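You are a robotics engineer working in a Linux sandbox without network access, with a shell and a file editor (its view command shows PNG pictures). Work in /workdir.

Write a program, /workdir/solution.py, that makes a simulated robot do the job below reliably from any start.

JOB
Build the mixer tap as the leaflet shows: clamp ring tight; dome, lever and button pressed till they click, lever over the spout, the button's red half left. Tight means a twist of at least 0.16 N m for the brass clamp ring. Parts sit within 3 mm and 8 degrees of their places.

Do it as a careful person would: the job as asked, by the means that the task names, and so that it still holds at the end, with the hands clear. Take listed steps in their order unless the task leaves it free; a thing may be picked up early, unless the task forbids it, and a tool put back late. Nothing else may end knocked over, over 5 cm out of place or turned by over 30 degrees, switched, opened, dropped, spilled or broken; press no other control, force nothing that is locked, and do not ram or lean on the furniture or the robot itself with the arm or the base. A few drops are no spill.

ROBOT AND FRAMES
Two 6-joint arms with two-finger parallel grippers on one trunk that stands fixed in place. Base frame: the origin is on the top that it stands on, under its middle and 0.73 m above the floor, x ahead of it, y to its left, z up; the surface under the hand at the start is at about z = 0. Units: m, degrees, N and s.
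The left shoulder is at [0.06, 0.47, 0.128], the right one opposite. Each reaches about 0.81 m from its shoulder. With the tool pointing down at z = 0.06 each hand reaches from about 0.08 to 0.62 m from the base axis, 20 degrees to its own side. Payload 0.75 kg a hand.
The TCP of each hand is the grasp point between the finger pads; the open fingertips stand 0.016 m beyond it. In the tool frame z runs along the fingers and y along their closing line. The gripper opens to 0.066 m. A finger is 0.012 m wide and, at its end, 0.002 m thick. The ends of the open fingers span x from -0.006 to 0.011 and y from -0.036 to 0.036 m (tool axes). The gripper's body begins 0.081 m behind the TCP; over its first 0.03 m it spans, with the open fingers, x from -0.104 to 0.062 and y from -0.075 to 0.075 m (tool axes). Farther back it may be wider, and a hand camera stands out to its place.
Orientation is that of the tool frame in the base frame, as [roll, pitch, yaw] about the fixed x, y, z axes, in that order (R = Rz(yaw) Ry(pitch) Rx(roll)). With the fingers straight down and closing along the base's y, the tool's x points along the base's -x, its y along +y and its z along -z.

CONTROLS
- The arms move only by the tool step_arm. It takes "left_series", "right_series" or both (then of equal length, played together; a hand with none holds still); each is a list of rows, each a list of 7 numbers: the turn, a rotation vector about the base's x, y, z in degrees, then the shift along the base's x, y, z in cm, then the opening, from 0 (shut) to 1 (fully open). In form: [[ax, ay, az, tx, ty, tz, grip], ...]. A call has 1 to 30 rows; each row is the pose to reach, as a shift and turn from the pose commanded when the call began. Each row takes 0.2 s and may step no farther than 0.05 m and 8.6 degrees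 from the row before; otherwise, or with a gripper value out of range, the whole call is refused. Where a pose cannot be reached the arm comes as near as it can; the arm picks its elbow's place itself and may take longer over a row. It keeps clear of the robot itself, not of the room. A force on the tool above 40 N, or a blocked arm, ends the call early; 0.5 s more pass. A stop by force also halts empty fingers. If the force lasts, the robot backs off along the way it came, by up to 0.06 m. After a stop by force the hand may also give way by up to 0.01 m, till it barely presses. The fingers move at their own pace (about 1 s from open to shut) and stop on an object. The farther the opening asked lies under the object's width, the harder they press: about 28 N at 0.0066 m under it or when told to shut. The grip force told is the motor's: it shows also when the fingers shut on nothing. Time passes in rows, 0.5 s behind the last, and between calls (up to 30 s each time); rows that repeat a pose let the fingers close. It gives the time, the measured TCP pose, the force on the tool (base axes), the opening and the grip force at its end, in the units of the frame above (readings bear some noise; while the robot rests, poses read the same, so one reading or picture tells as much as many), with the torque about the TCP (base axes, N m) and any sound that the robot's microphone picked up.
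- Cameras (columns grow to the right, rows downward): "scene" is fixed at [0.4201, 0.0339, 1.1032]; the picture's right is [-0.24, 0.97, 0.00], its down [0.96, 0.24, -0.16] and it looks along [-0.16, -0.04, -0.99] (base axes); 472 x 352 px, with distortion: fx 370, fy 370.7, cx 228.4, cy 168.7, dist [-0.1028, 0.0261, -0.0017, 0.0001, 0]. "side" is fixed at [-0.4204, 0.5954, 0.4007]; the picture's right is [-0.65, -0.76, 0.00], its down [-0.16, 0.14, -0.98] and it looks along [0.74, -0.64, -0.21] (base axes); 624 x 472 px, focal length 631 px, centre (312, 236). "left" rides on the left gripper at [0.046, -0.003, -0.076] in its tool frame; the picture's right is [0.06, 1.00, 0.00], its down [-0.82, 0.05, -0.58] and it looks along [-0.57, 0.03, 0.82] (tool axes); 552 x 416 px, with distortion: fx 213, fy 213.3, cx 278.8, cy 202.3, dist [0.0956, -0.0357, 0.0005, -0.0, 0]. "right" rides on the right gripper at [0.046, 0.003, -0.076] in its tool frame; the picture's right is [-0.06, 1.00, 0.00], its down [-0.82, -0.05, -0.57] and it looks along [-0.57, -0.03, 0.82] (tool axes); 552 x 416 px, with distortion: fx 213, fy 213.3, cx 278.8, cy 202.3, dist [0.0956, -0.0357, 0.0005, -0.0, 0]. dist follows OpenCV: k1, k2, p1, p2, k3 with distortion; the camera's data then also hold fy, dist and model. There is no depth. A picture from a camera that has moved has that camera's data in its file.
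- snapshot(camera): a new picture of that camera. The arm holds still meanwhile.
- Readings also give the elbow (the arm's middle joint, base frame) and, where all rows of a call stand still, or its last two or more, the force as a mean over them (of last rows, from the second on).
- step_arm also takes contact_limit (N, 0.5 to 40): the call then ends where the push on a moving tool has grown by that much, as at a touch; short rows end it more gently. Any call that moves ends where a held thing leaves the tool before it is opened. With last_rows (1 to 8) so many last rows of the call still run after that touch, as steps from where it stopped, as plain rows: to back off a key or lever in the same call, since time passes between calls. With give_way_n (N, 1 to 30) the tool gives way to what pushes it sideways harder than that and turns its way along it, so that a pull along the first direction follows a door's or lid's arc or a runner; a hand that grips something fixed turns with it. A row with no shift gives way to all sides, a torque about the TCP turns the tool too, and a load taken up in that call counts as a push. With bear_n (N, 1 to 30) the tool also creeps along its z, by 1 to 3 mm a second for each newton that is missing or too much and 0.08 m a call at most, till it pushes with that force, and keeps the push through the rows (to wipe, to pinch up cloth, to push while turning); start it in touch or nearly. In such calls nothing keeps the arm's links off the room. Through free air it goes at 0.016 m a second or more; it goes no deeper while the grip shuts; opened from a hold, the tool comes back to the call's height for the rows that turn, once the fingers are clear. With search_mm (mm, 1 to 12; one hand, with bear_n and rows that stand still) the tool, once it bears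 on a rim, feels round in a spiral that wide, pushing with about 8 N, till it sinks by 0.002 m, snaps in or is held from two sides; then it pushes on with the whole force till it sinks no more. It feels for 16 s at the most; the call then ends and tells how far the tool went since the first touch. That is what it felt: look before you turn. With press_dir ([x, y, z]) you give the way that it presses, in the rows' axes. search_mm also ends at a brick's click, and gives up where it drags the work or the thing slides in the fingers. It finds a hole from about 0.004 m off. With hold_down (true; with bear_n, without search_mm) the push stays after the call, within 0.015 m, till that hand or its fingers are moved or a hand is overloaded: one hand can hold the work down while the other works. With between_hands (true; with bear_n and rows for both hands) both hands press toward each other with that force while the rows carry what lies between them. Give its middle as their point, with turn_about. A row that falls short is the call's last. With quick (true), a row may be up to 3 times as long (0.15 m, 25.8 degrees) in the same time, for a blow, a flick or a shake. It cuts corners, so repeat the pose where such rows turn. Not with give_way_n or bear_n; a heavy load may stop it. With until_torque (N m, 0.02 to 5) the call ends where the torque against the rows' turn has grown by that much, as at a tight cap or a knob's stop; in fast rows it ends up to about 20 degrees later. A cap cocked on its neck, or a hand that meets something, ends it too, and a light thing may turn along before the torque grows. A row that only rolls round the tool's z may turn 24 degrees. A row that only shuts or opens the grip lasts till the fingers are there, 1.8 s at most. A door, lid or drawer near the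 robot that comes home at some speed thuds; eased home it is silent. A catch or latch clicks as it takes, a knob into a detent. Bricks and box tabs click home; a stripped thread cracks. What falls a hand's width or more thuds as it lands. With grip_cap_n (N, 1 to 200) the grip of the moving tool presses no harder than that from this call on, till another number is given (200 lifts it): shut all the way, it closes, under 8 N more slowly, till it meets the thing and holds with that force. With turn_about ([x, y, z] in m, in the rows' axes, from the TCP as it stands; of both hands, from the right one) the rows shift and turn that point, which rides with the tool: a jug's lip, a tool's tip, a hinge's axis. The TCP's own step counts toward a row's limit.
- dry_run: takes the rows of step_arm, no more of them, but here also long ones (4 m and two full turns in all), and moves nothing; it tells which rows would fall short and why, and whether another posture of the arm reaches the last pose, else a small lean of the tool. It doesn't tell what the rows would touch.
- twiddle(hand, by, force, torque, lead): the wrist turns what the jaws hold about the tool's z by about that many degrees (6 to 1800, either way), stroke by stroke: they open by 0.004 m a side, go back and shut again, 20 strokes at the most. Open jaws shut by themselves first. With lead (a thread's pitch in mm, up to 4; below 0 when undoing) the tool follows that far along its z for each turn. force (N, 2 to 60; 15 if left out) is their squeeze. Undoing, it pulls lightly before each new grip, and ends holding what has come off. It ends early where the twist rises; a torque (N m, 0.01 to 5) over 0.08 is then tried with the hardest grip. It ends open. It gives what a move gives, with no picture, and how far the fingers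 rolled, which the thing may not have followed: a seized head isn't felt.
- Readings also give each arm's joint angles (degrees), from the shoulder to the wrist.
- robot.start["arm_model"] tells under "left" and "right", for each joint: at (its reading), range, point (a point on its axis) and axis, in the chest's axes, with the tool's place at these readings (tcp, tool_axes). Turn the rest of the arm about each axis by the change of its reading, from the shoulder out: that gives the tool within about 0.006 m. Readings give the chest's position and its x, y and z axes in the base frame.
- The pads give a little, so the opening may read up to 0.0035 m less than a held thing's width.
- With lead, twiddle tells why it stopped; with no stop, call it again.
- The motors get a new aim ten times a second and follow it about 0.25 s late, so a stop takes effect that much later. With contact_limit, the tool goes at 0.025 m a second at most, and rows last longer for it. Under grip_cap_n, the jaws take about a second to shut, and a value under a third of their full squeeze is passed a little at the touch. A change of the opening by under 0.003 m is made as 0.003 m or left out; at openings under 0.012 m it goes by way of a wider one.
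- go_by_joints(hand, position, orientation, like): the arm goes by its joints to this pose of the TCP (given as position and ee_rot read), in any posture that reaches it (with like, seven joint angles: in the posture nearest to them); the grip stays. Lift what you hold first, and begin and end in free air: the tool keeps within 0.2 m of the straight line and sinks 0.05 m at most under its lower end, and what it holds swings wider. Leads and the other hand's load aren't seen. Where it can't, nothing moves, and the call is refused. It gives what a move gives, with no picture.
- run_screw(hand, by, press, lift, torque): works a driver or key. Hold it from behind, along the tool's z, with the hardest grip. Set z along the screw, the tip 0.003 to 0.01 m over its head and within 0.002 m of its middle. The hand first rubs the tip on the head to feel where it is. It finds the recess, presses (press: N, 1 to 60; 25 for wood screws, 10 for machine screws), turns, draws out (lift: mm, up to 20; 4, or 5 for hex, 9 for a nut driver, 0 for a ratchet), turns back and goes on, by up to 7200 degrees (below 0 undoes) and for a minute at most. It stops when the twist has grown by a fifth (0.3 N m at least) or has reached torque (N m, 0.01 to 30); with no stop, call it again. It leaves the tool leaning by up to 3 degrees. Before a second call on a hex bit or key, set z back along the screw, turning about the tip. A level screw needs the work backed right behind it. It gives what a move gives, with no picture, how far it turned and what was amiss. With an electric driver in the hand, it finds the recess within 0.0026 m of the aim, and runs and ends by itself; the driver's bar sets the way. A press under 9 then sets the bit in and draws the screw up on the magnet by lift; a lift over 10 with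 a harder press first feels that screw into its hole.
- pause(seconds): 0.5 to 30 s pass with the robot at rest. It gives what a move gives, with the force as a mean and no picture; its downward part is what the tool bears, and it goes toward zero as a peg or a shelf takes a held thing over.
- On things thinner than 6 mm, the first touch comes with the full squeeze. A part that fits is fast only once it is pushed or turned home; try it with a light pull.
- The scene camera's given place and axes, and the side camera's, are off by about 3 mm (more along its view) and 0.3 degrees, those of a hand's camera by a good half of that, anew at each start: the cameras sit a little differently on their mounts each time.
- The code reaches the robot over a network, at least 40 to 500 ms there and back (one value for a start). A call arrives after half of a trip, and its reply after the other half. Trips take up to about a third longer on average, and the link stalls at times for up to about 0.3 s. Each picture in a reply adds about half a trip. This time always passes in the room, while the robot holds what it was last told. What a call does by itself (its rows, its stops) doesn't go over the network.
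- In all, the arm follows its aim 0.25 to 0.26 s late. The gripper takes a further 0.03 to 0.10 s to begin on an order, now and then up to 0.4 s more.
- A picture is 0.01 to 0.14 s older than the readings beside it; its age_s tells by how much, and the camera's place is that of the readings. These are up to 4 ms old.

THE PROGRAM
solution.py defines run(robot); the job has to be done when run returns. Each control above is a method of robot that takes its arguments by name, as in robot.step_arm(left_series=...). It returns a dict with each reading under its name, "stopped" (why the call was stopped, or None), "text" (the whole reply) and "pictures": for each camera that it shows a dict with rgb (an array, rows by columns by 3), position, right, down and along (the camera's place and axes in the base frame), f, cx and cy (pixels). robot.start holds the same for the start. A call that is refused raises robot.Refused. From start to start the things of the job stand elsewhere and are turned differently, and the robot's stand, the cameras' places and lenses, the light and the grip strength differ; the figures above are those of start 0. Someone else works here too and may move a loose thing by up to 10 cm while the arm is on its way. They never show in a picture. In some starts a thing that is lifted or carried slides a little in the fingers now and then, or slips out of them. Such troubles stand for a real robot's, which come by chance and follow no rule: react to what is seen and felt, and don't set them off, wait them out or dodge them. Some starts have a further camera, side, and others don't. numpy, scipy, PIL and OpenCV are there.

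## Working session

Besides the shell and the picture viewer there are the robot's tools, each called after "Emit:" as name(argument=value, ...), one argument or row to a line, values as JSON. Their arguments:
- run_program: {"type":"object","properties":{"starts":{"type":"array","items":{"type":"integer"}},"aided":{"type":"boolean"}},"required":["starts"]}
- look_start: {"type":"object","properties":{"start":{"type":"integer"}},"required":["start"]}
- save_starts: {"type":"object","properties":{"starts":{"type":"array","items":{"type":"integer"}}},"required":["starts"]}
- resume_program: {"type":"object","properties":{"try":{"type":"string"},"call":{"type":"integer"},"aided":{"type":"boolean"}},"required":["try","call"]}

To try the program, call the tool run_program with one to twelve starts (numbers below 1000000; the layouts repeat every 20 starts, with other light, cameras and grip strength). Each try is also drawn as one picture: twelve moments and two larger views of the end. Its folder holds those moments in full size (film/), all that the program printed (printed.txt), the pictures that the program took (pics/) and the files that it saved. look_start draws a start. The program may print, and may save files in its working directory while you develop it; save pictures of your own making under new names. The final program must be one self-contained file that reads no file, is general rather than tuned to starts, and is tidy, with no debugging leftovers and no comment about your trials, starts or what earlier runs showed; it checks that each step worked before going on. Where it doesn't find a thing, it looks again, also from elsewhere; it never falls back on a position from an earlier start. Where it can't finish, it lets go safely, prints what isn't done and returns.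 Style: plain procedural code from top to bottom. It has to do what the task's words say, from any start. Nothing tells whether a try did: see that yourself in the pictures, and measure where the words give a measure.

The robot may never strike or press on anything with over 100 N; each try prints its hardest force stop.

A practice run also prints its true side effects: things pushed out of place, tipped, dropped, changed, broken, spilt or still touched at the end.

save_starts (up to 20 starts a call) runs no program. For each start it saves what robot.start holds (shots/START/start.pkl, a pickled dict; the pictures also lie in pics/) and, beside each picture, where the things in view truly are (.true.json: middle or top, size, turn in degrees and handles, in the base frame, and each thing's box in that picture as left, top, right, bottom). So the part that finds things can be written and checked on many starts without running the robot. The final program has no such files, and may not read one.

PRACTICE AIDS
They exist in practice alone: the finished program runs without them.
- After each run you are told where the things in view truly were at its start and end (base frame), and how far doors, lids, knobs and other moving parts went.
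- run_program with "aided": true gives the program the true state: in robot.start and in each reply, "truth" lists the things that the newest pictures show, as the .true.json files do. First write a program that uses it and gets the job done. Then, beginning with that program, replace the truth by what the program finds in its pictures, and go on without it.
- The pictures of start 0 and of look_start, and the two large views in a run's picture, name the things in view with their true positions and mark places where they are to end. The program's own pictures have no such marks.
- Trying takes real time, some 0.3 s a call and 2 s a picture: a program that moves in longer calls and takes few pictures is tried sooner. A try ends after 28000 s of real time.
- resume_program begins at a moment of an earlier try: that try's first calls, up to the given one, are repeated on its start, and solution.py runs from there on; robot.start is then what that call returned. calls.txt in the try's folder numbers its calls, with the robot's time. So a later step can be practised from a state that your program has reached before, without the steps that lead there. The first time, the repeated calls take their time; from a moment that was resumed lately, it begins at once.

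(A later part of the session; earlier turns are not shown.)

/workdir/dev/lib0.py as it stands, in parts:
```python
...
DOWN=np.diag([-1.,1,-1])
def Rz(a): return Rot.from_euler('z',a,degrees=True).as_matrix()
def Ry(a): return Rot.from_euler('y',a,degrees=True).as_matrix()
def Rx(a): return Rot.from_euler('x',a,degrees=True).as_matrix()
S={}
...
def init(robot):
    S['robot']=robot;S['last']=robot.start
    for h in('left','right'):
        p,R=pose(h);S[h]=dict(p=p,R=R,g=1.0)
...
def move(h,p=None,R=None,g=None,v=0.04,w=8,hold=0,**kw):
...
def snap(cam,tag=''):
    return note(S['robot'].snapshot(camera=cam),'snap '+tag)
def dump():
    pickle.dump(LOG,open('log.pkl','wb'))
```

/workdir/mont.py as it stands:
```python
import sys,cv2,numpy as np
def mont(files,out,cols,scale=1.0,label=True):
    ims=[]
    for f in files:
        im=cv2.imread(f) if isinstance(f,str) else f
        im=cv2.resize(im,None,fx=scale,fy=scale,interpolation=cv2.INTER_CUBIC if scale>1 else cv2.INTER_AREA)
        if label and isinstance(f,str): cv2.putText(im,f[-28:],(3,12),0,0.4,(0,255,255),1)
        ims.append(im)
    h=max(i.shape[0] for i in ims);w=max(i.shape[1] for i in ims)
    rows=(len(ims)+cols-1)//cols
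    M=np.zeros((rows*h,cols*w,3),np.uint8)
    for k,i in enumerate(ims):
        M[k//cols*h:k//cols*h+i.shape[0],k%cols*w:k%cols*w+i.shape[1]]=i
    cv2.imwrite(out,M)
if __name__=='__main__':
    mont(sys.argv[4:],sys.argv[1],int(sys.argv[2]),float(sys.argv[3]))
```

View /workdir/v/a.png

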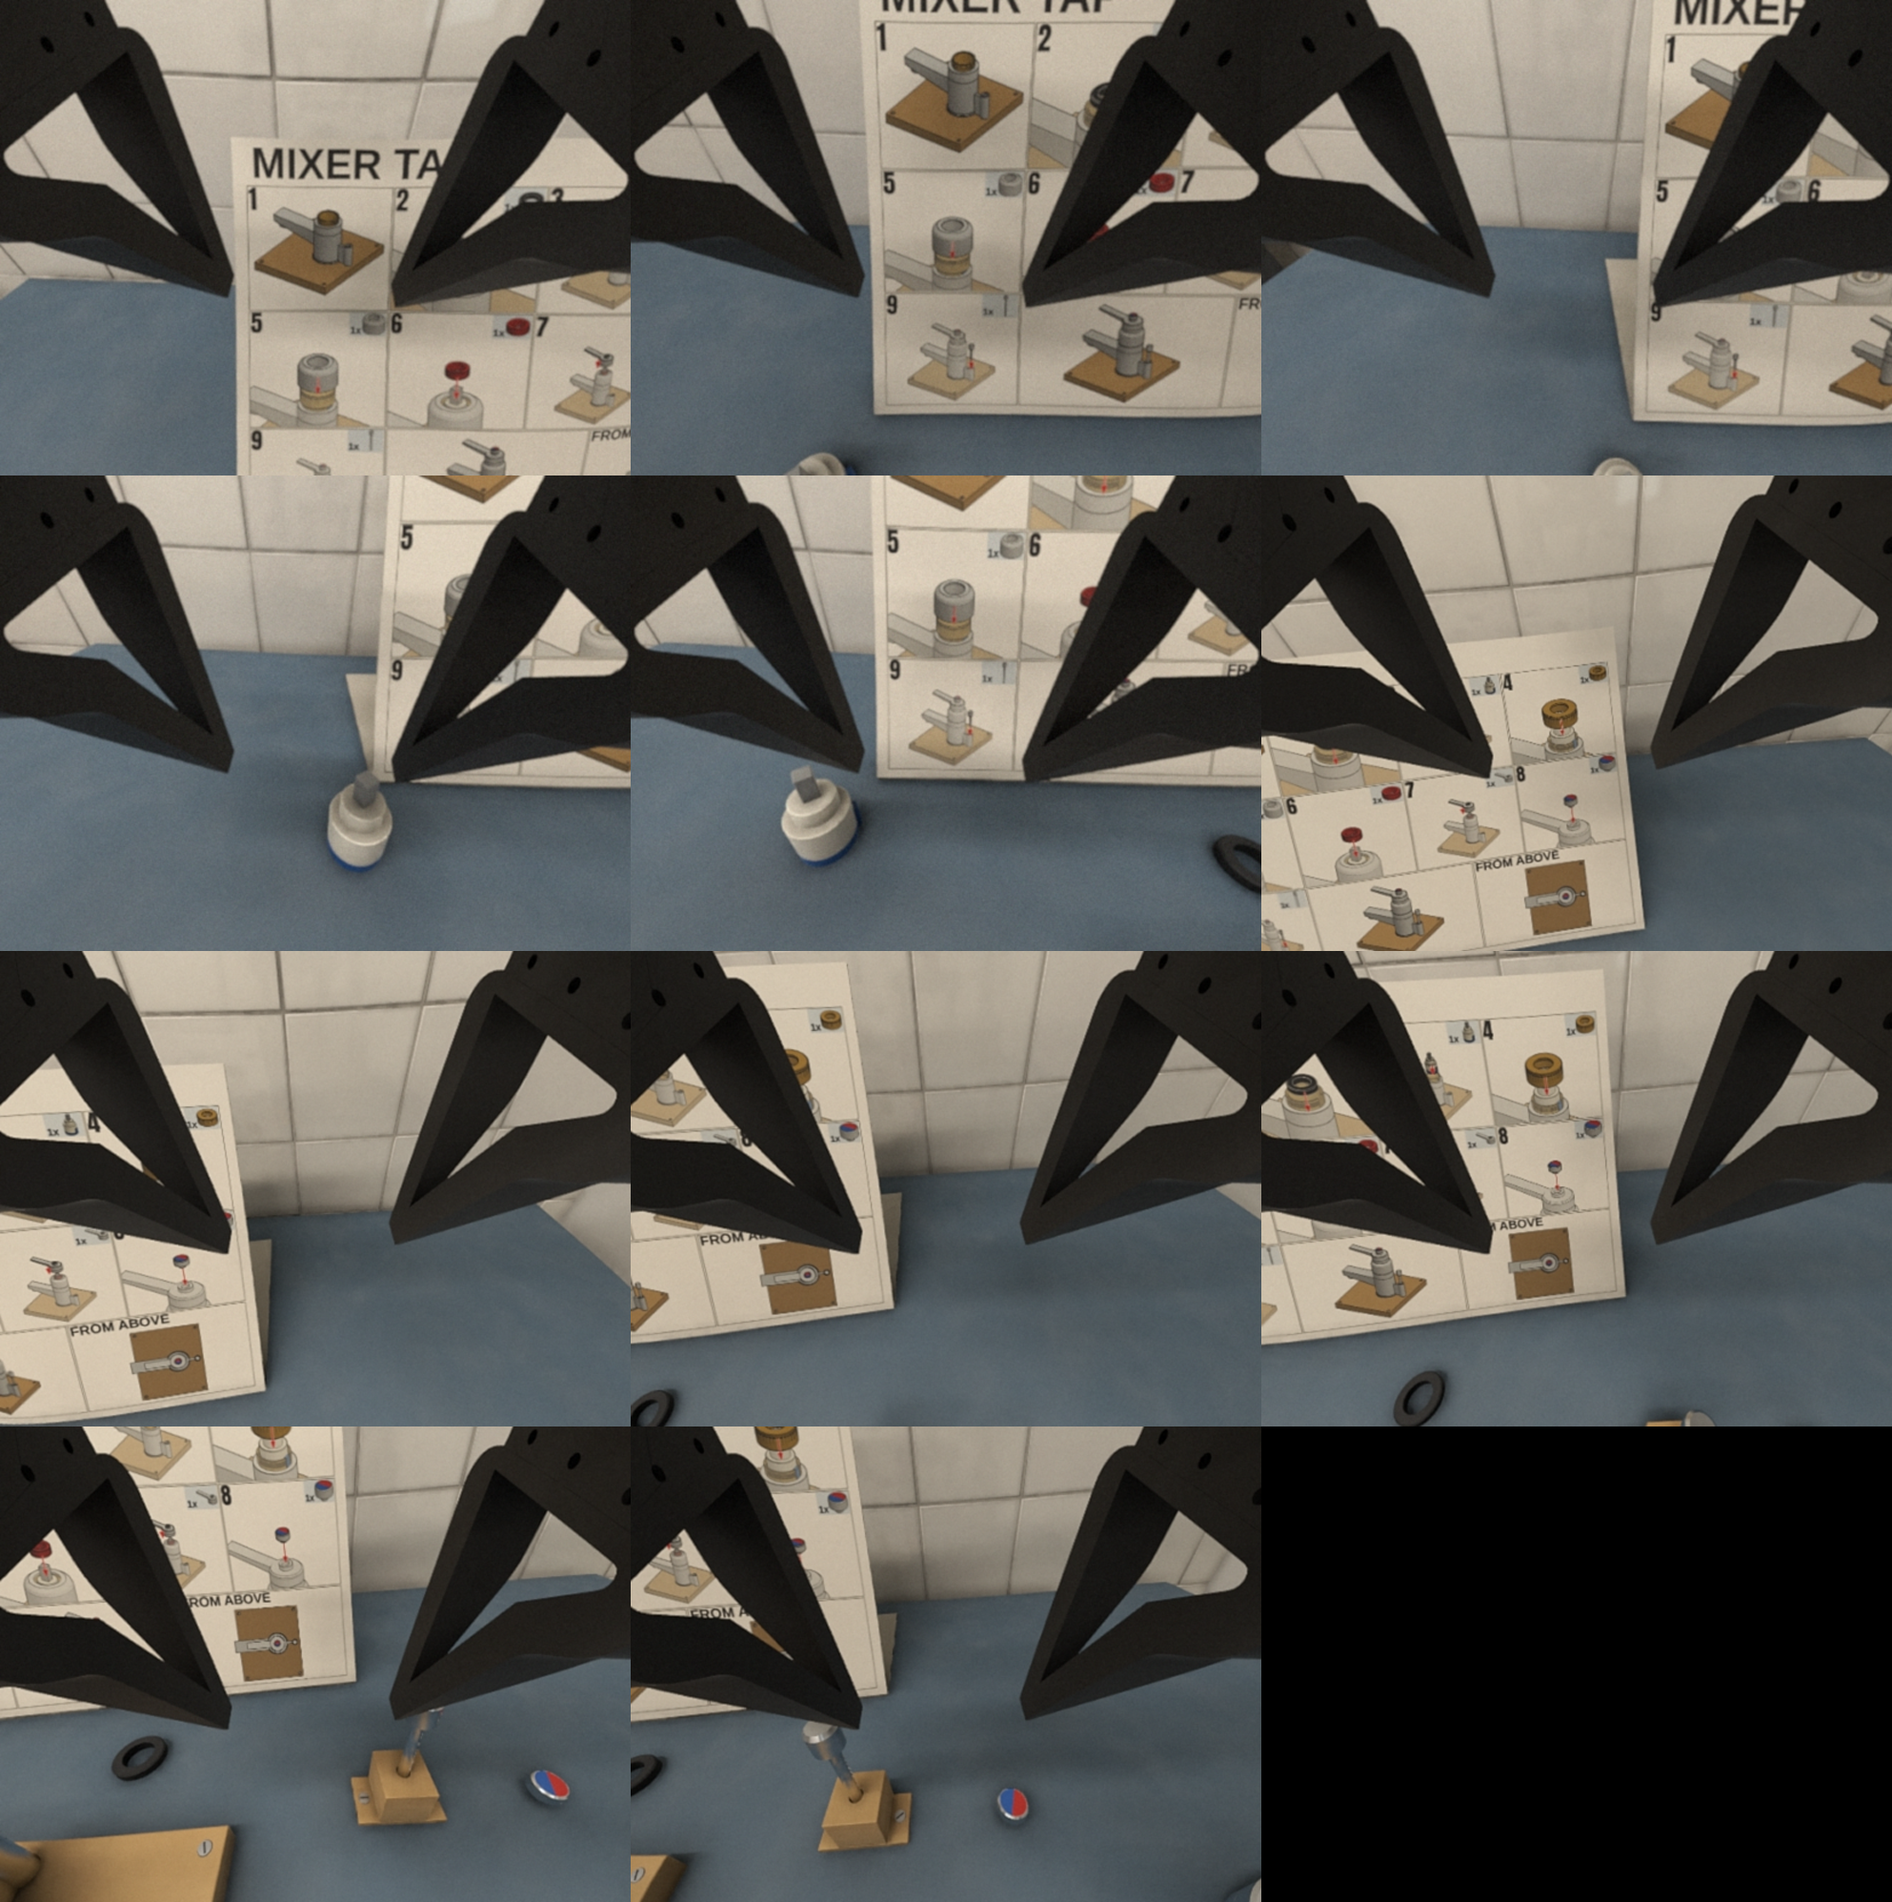

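```bash
cd /workdir; cat >> dev/lib0.py <<'E'
JI=[0,1,3,4,5,6]
def rodr(a,t):
    K=np.array([[0,-a[2],a[1]],[a[2],0,-a[0]],[-a[1],a[0],0]])
    return np.eye(3)+np.sin(t)*K+(1-np.cos(t))*K@K
def kin(start,h):
    m=start['arm_model'][h];c=np.array([0,0,0.1281])
    ax=np.array(m['axis'],float)[JI];ax/=np.linalg.norm(ax,axis=1)[:,None]
    U,_,V=np.linalg.svd(np.array(m['tool_axes']).T)
    return dict(at=np.radians(np.array(m['at'])[JI]),ax=ax,pt=np.array(m['point'])[JI]+c,tcp=np.array(m['tcp'])+c,R=U@V,rng=np.radians(np.array(m['range'])[JI]))
def fk(K,q):
    R=np.eye(3);t=np.zeros(3);A=[];P=[]
    for i in range(6):
        A.append(R@K['ax'][i]);P.append(R@K['pt'][i]+t)
        Q=rodr(K['ax'][i],q[i]-K['at'][i]);t=t+R@(K['pt'][i]-Q@K['pt'][i]);R=R@Q
    p=R@K['tcp']+t;A=np.array(A);P=np.array(P)
    return p,R@K['R'],np.vstack([np.cross(A,p-P).T,A.T])
def ik(K,p,R,q):
    q=q.copy()
    for _ in range(60):
        a,B,J=fk(K,q);e=np.r_[p-a,Rot.from_matrix(R@B.T).as_rotvec()]
        if np.abs(e).max()<1e-6: return q,bool(np.all(q>K['rng'][:,0]+0.03)&np.all(q<K['rng'][:,1]-0.03)&(q[2]>0.3))
        d=np.linalg.solve(J.T@J+1e-6*np.eye(6),J.T@e);q+=d*min(1,0.3/np.abs(d).max())
    return q,False
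def joints(h,r=None): return np.radians(np.array((r or S['last'])[h+'_joint angles'])[JI])
def reach(h,p,R):
    K=kin(S['robot'].start,h);q=joints(h);c=S[h]
    rv=Rot.from_matrix(R@c['R'].T).as_rotvec()
    for s in np.linspace(0.1,1,10):
        q,ok=ik(K,c['p']+(p-c['p'])*s,Rot.from_rotvec(rv*s).as_matrix()@c['R'],q)
        if not ok: return False
    return True
E
cat > dev/e2.py <<'E'
def run(robot):
    init(robot)
    T={t['name']:t for t in robot.start['truth']}
    rod=np.array(T['pop-up waste rod']['centre'])
    tap=np.array([rod[0]-0.05,rod[1]+0.2,0.0])
    rng=np.random.default_rng(int(abs(rod[0]*1000+robot.start['left_position'][0]*1e4)))
    move('right',[0.3,-0.4,0.28],DOWN);move('left',[0.3,0.4,0.28],DOWN)
    snap('scene')
    for h,s in(('left',1),('right',-1)):
        move(h,tap+[0,s*0.1,0.22],DOWN)
        for yaw in [0,0,0,-30,-60,-90,-90,-120,-150,-180,-180,-135,-90,-45,0,30,60,45,0,0]:
            yaw*=s
            for _ in range(10):
                R=Rz(yaw)@Rx(rng.uniform(-8,8))@Ry(rng.uniform(-8,8))@DOWN
                p=tap+[rng.uniform(-.04,.02),rng.uniform(-.04,.04),rng.uniform(0.14,0.24)]
                if reach(h,p,R): break
            else: print('no',yaw);continue
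            move(h,p,R,hold=1);snap(h)
        move(h,tap+[0,s*0.1,0.24],DOWN)
        move(h,[0.3,s*0.4,0.28],DOWN)
    dump()
E
cat dev/lib0.py dev/e2.py > solution.py
```

```text
(no output)
```

Emit:
run_program(
  starts=[0,4],
  aided=true,
)

```text
start 0: the program ran to its end; ended at 89 s after 89 calls; force stops 0; side effects: none; picture: runs/003_start0/film.png
truly, at the start (base frame, m): rubber foot seal middle [0.458, -0.016, 0.004], turned 137.0 degrees; tap cartridge middle [0.458, 0.241, 0.031], turned -145.0 degrees; red limiter ring middle [0.373, 0.17, 0.005], turned -56.0 degrees; pop-up waste rod middle [0.415, -0.2, 0.049], turned -90.0 degrees; brass clamp ring middle [0.213, 0.379, 0.01], turned -87.0 degrees; chrome dome middle [0.246, -0.185, 0.018], turned -20.0 degrees; tap lever middle [0.348, -0.364, 0.015], turned -176.0 degrees; hot and cold button middle [0.415, -0.29, 0.007], turned 70.0 degrees; mixer tap leaflet middle [0.612, 0.02, 0.133], turned -87.0 degrees
truly, at the end (base frame, m): rubber foot seal middle [0.458, -0.016, 0.004], turned 137.0 degrees; tap cartridge middle [0.458, 0.241, 0.031], turned -145.0 degrees; red limiter ring middle [0.373, 0.17, 0.005], turned -56.0 degrees; pop-up waste rod middle [0.415, -0.2, 0.049], turned -90.0 degrees; brass clamp ring middle [0.213, 0.379, 0.01], turned -87.0 degrees; chrome dome middle [0.246, -0.185, 0.018], turned -20.0 degrees; tap lever middle [0.348, -0.364, 0.015], turned -176.0 degrees; hot and cold button middle [0.415, -0.29, 0.007], turned 70.0 degrees

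start 4: the program ran to its end; ended at 79 s after 81 calls; force stops 0; side effects: none; picture: runs/003_start4/film.png
truly, at the start (base frame, m): rubber foot seal middle [0.321, 0.203, 0.004], turned 9.0 degrees; tap cartridge middle [0.292, 0.371, 0.031], turned -89.0 degrees; red limiter ring middle [0.425, 0.051, 0.005], turned 95.0 degrees; pop-up waste rod middle [0.365, -0.15, 0.049], turned -90.0 degrees; brass clamp ring middle [0.134, 0.268, 0.01], turned -27.0 degrees; chrome dome middle [0.215, -0.197, 0.018], turned -148.0 degrees; tap lever middle [0.289, -0.376, 0.015], turned -89.0 degrees; hot and cold button middle [0.424, -0.189, 0.007], turned -166.0 degrees; mixer tap leaflet middle [0.562, 0.056, 0.133], turned -87.0 degrees
truly, at the end (base frame, m): rubber foot seal middle [0.321, 0.203, 0.004], turned 9.0 degrees; tap cartridge middle [0.292, 0.371, 0.031], turned -89.0 degrees; red limiter ring middle [0.425, 0.051, 0.005], turned 95.0 degrees; pop-up waste rod middle [0.365, -0.15, 0.049], turned -90.0 degrees; brass clamp ring middle [0.134, 0.268, 0.01], turned -27.0 degrees; chrome dome middle [0.215, -0.197, 0.018], turned -148.0 degrees; tap lever middle [0.289, -0.376, 0.015], turned -89.0 degrees; hot and cold button middle [0.424, -0.189, 0.007], turned -166.0 degrees
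no 60
no 120
no 150
no -60
```

```bash
cd /workdir; python3 mont.py v/a.png 3 1.15 $(ls runs/003_start0/pics/*_right.png | sed -n '2p;4p;5p;7p;8p;9p;11p;12p;14p;17p;18p;19p')
```

```text
(no output)
```

View /workdir/v/a.png

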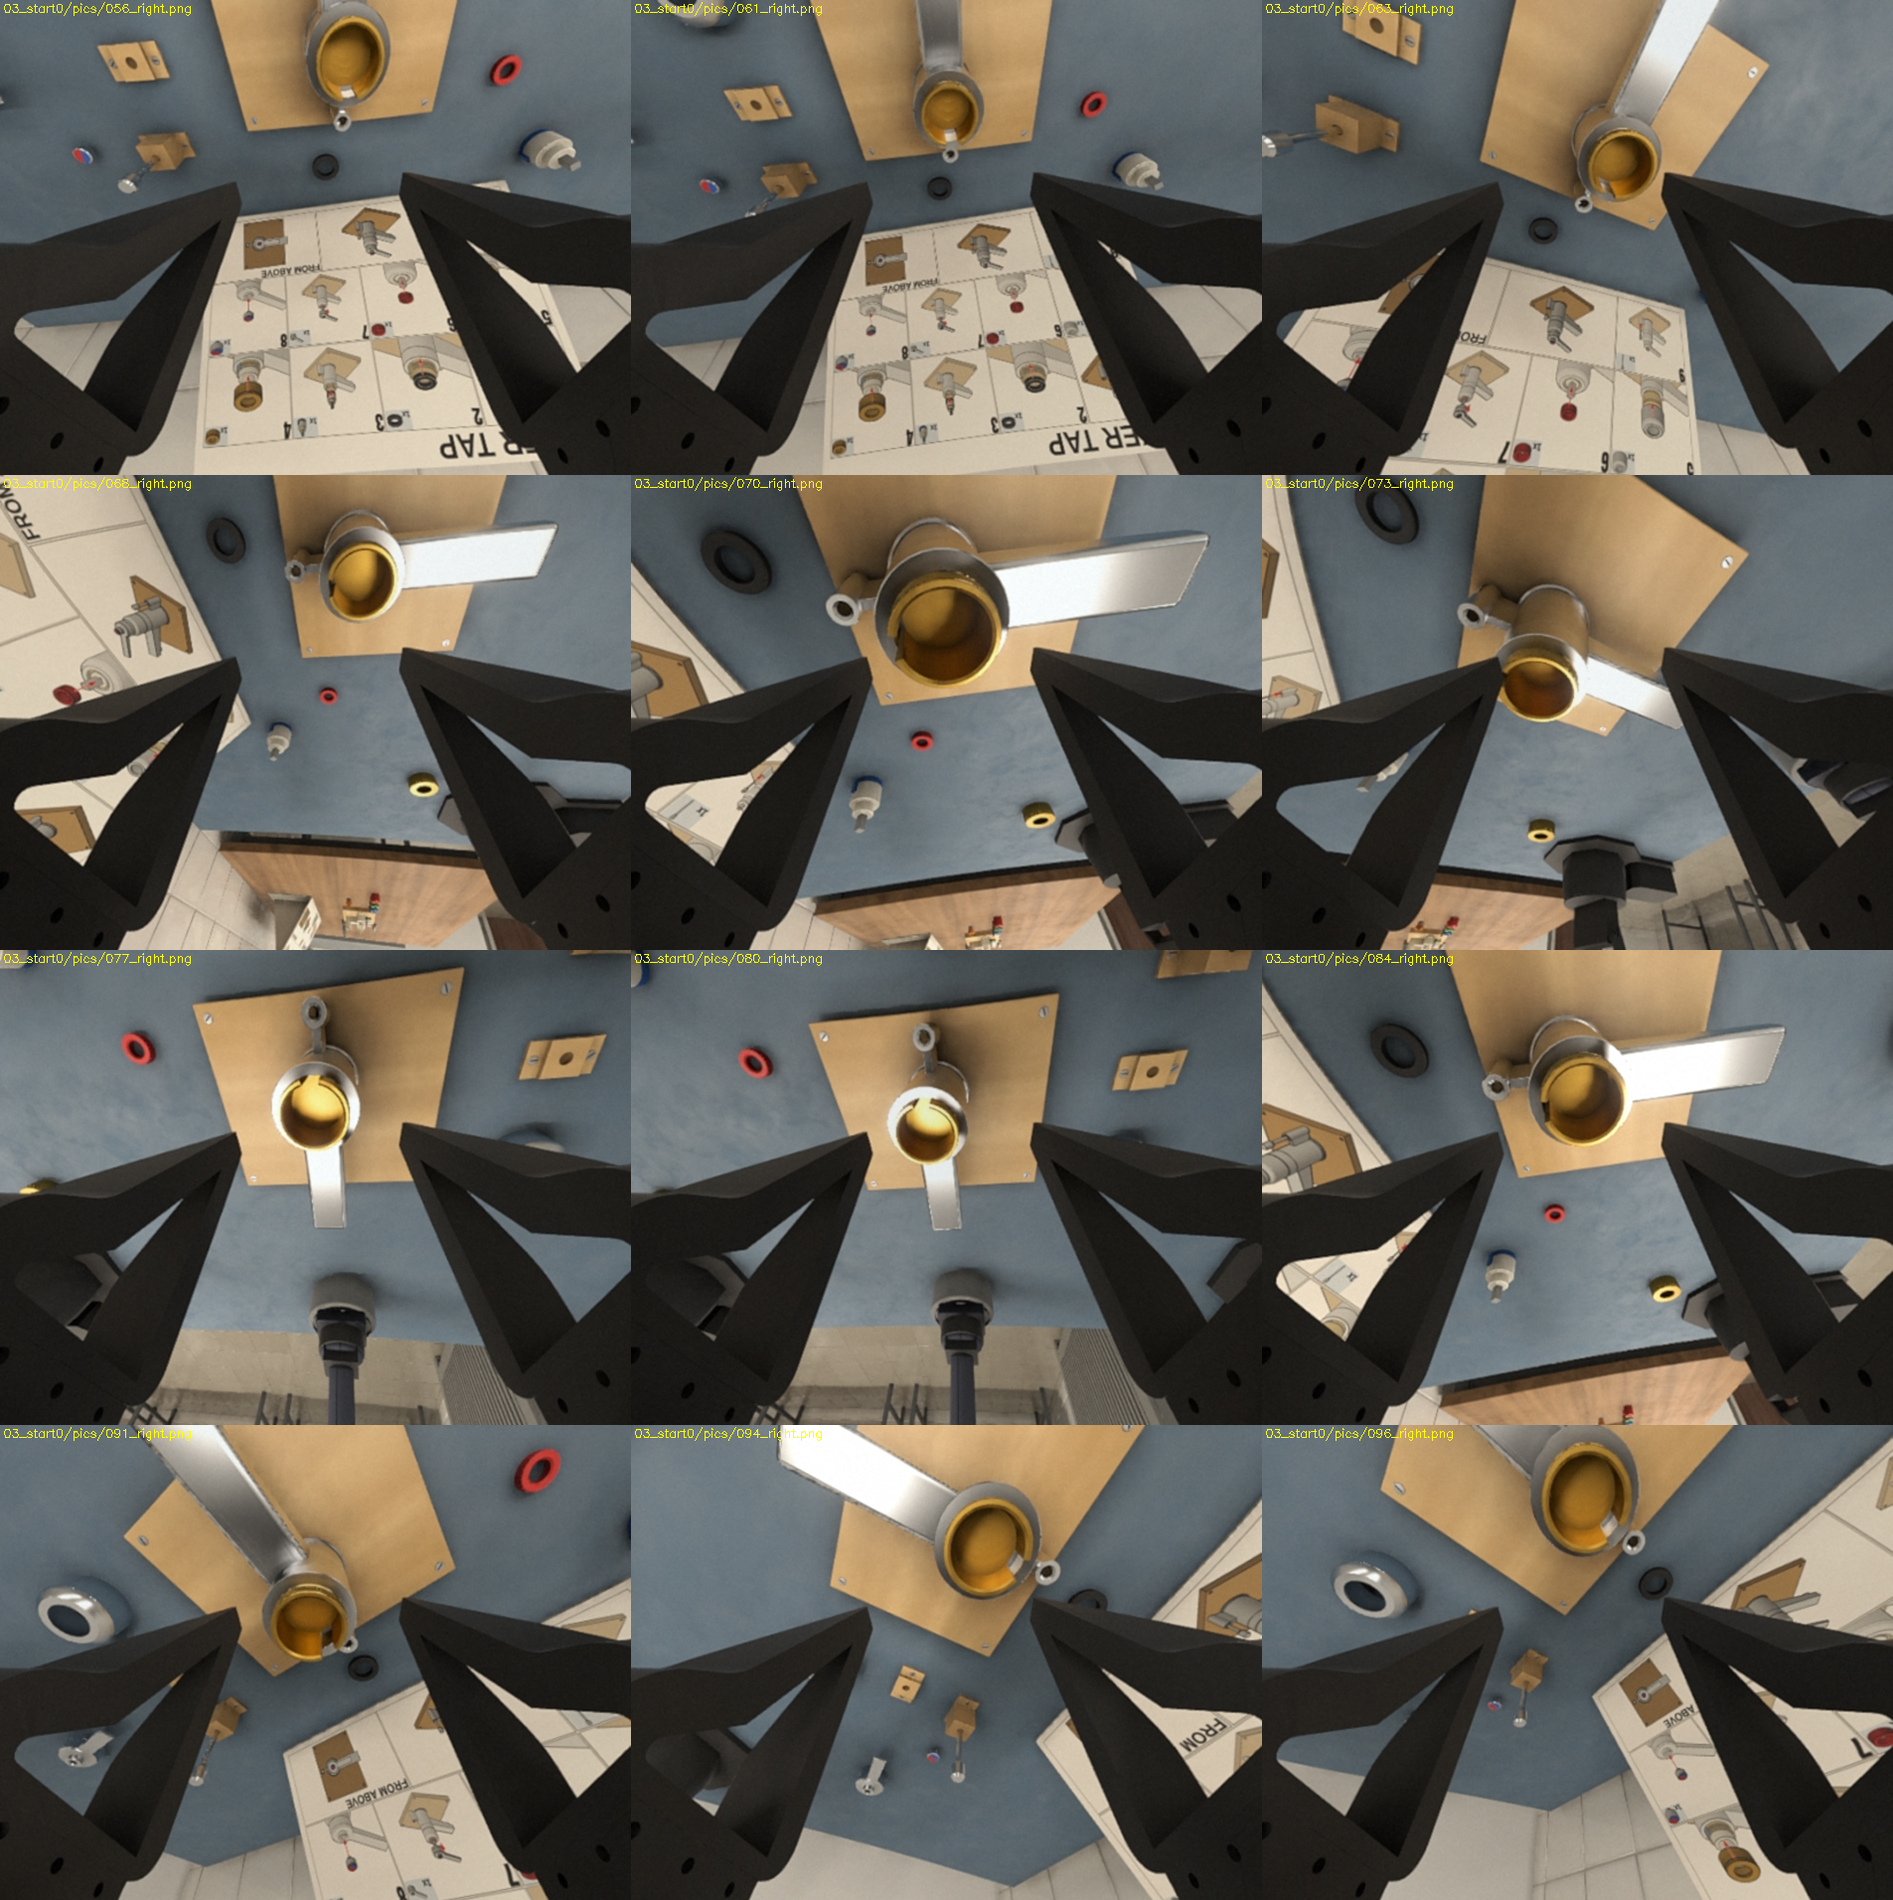

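```bash
cd /workdir; cat > geo.py <<'E'
import numpy as np,cv2,pickle,json,glob
from scipy.spatial.transform import Rotation as Rot
from mont import mont
def camR(c): return np.array([c['right'],c['down'],c['along']],float)
def proj(c,P,R=None,t=None):
    R=camR(c) if R is None else R; t=np.array(c['position']) if t is None else t
    X=(np.asarray(P,float)-t)@R.T;x=X[...,0]/X[...,2];y=X[...,1]/X[...,2]
    k1,k2,p1,p2,k3=c.get('dist',np.zeros(5));r=x*x+y*y;s=1+k1*r+k2*r*r
    return np.stack([c['f']*(x*s+2*p1*x*y+p2*(r+2*x*x))+c['cx'],c.get('fy',c['f'])*(y*s+p1*(r+2*y*y)+2*p2*x*y)+c['cy']],-1)
def ray(c,uv):
    K=np.array([[c['f'],0,c['cx']],[0,c.get('fy',c['f']),c['cy']],[0,0,1]])
    n=cv2.undistortPointsIter(np.array(uv,float).reshape(-1,1,2),K,np.array(c.get('dist',np.zeros(5)),float),None,None,(3,40,1e-9)).reshape(-1,2)
    return np.c_[n,np.ones(len(n))]@camR(c)
def onz(c,uv,z):
    d=ray(c,uv);return c['position']+d*((z-c['position'][2])/d[:,2:3])
def truth(i):
    T={}
    for f in glob.glob(f'shots/{i}/pics/*.true.json'):
        for t in json.load(open(f))['things']: T[t['name']]=t
    return T
def start(i): return pickle.load(open(f'shots/{i}/start.pkl','rb'))
def crop(c,uv,r,out=300):
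    s=out/(2*r);M=np.array([[s,0,out/2-s*uv[0]],[0,s,out/2-s*uv[1]]])
    return cv2.warpAffine(np.ascontiguousarray(c['rgb'][...,::-1]),M,(out,out),flags=cv2.INTER_CUBIC)
def pics(run,cam=None):
    L=pickle.load(open(f'runs/{run}/log.pkl','rb'));out=[];last=None
    for t,r,c in L:
        if 'left_position' in r: last=r
        for k,p in r.get('pictures',{}).items():
            if cam is None or k in cam: p=dict(p);p.update(cam=k,tag=t,read=last,cmd=c,truth=r.get('truth'));out.append(p)
    return out
E
python3 -c "
from geo import *
ims=[]
for i in [0,2,3,4,6,8,9,10,12,13,15,16]:
    c=start(i)['pictures']['side'];T=truth(i);p=np.array(T['pop-up waste rod']['centre'])+[-0.085,0.2,0]
    ims.append(crop(c,proj(c,p),0.11*c['f']/np.linalg.norm(p-c['position']),480))
mont(ims,'v/a.png',4)
"
```

```text
(no output)
```

View /workdir/v/a.png

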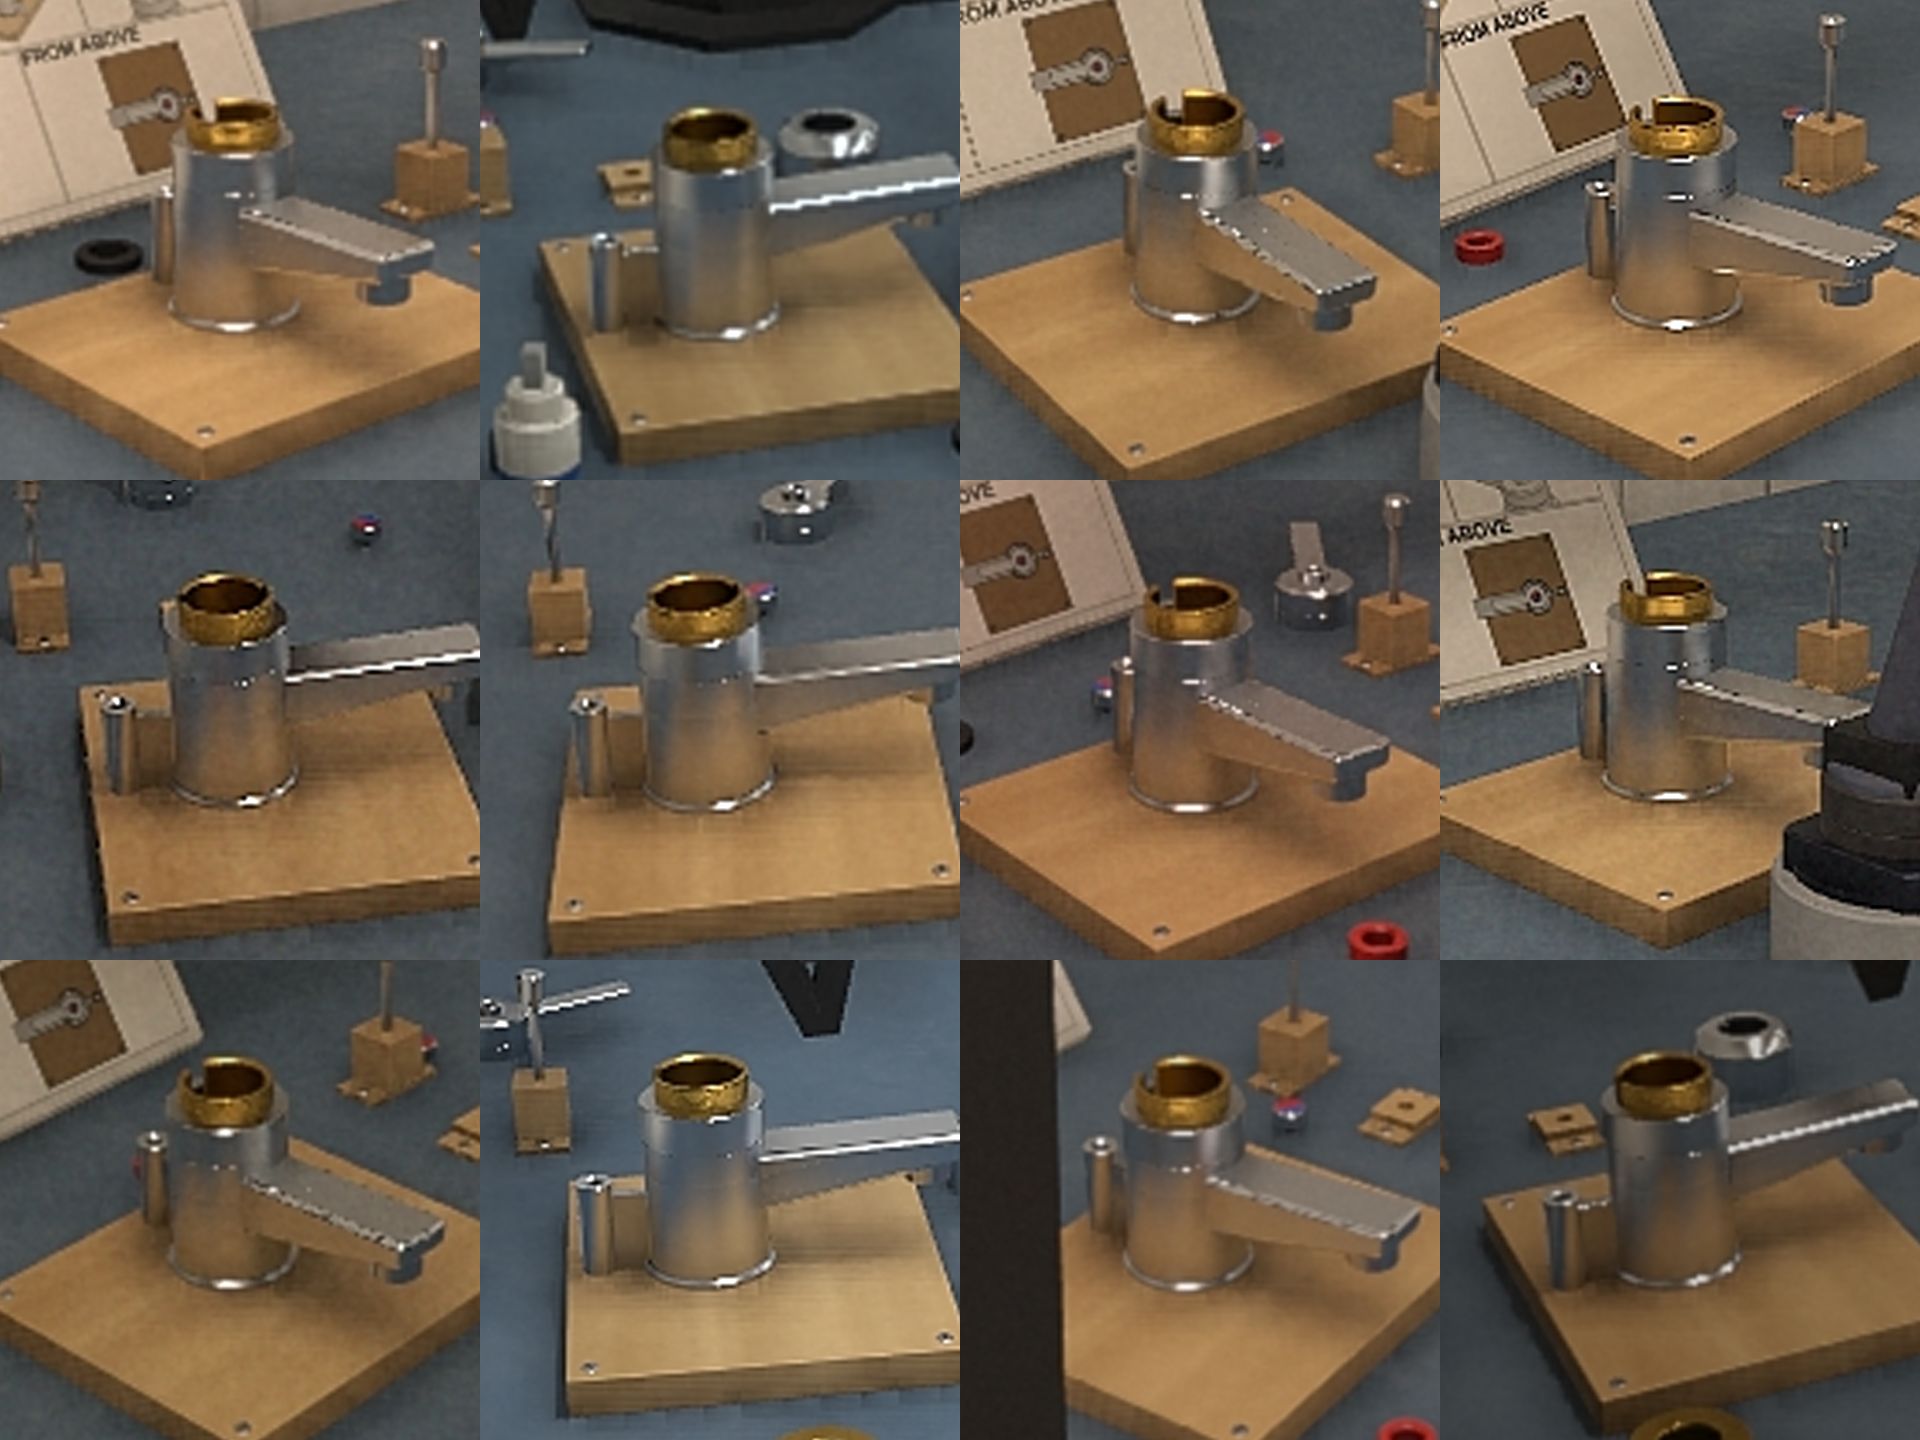

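```bash
cd /workdir; python3 -c "
from geo import *
def ortho(cs,z,x0,x1,y0,y1,s=3000):
    xs=np.arange(x1,x0,-1/s);ys=np.arange(y1,y0,-1/s)
    X,Y=np.meshgrid(xs,ys,indexing='ij');acc=[]
    for c,o in cs:
        uv=proj(c,np.stack([X+o[0],Y+o[1],X*0+z],-1)).astype(np.float32)
        acc.append(cv2.remap(c['rgb'][...,::-1].copy(),uv[...,0],uv[...,1],cv2.INTER_CUBIC))
    im=np.median(acc,0).astype(np.uint8)
    for x in np.arange(-0.2,0.2,0.02):
        r=int(round((x1-x)*s)); cv2.line(im,(0,r),(im.shape[1],r),(0,255,0) if abs(x)<1e-6 else (90,140,90),1);cv2.putText(im,'%d'%round(x*1000),(0,r),0,0.4,(255,255,255))
    for y in np.arange(-0.3,0.2,0.02):
        r=int(round((y1-y)*s)); cv2.line(im,(r,0),(r,im.shape[0]),(0,255,0) if abs(y)<1e-6 else (90,140,90),1);cv2.putText(im,'%d'%round(y*1000),(r,10),0,0.4,(255,255,255))
    return im
cs=[(start(i)['pictures']['scene'],np.array(truth(i)['pop-up waste rod']['centre'])+[-0.065,0.2,0]) for i in range(20)]
cs2=[(start(i)['pictures']['side'],np.array(truth(i)['pop-up waste rod']['centre'])+[-0.065,0.2,0]) for i in range(20)]
mont([ortho(cs,0.018,-0.14,0.1,-0.24,0.11),ortho(cs,0.11,-0.14,0.1,-0.12,0.11),ortho(cs2,0.018,-0.14,0.1,-0.24,0.11),ortho(cs2,0.11,-0.14,0.1,-0.12,0.11)],'v/a.png',2,0.9)
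"
```

```text
(no output)
```

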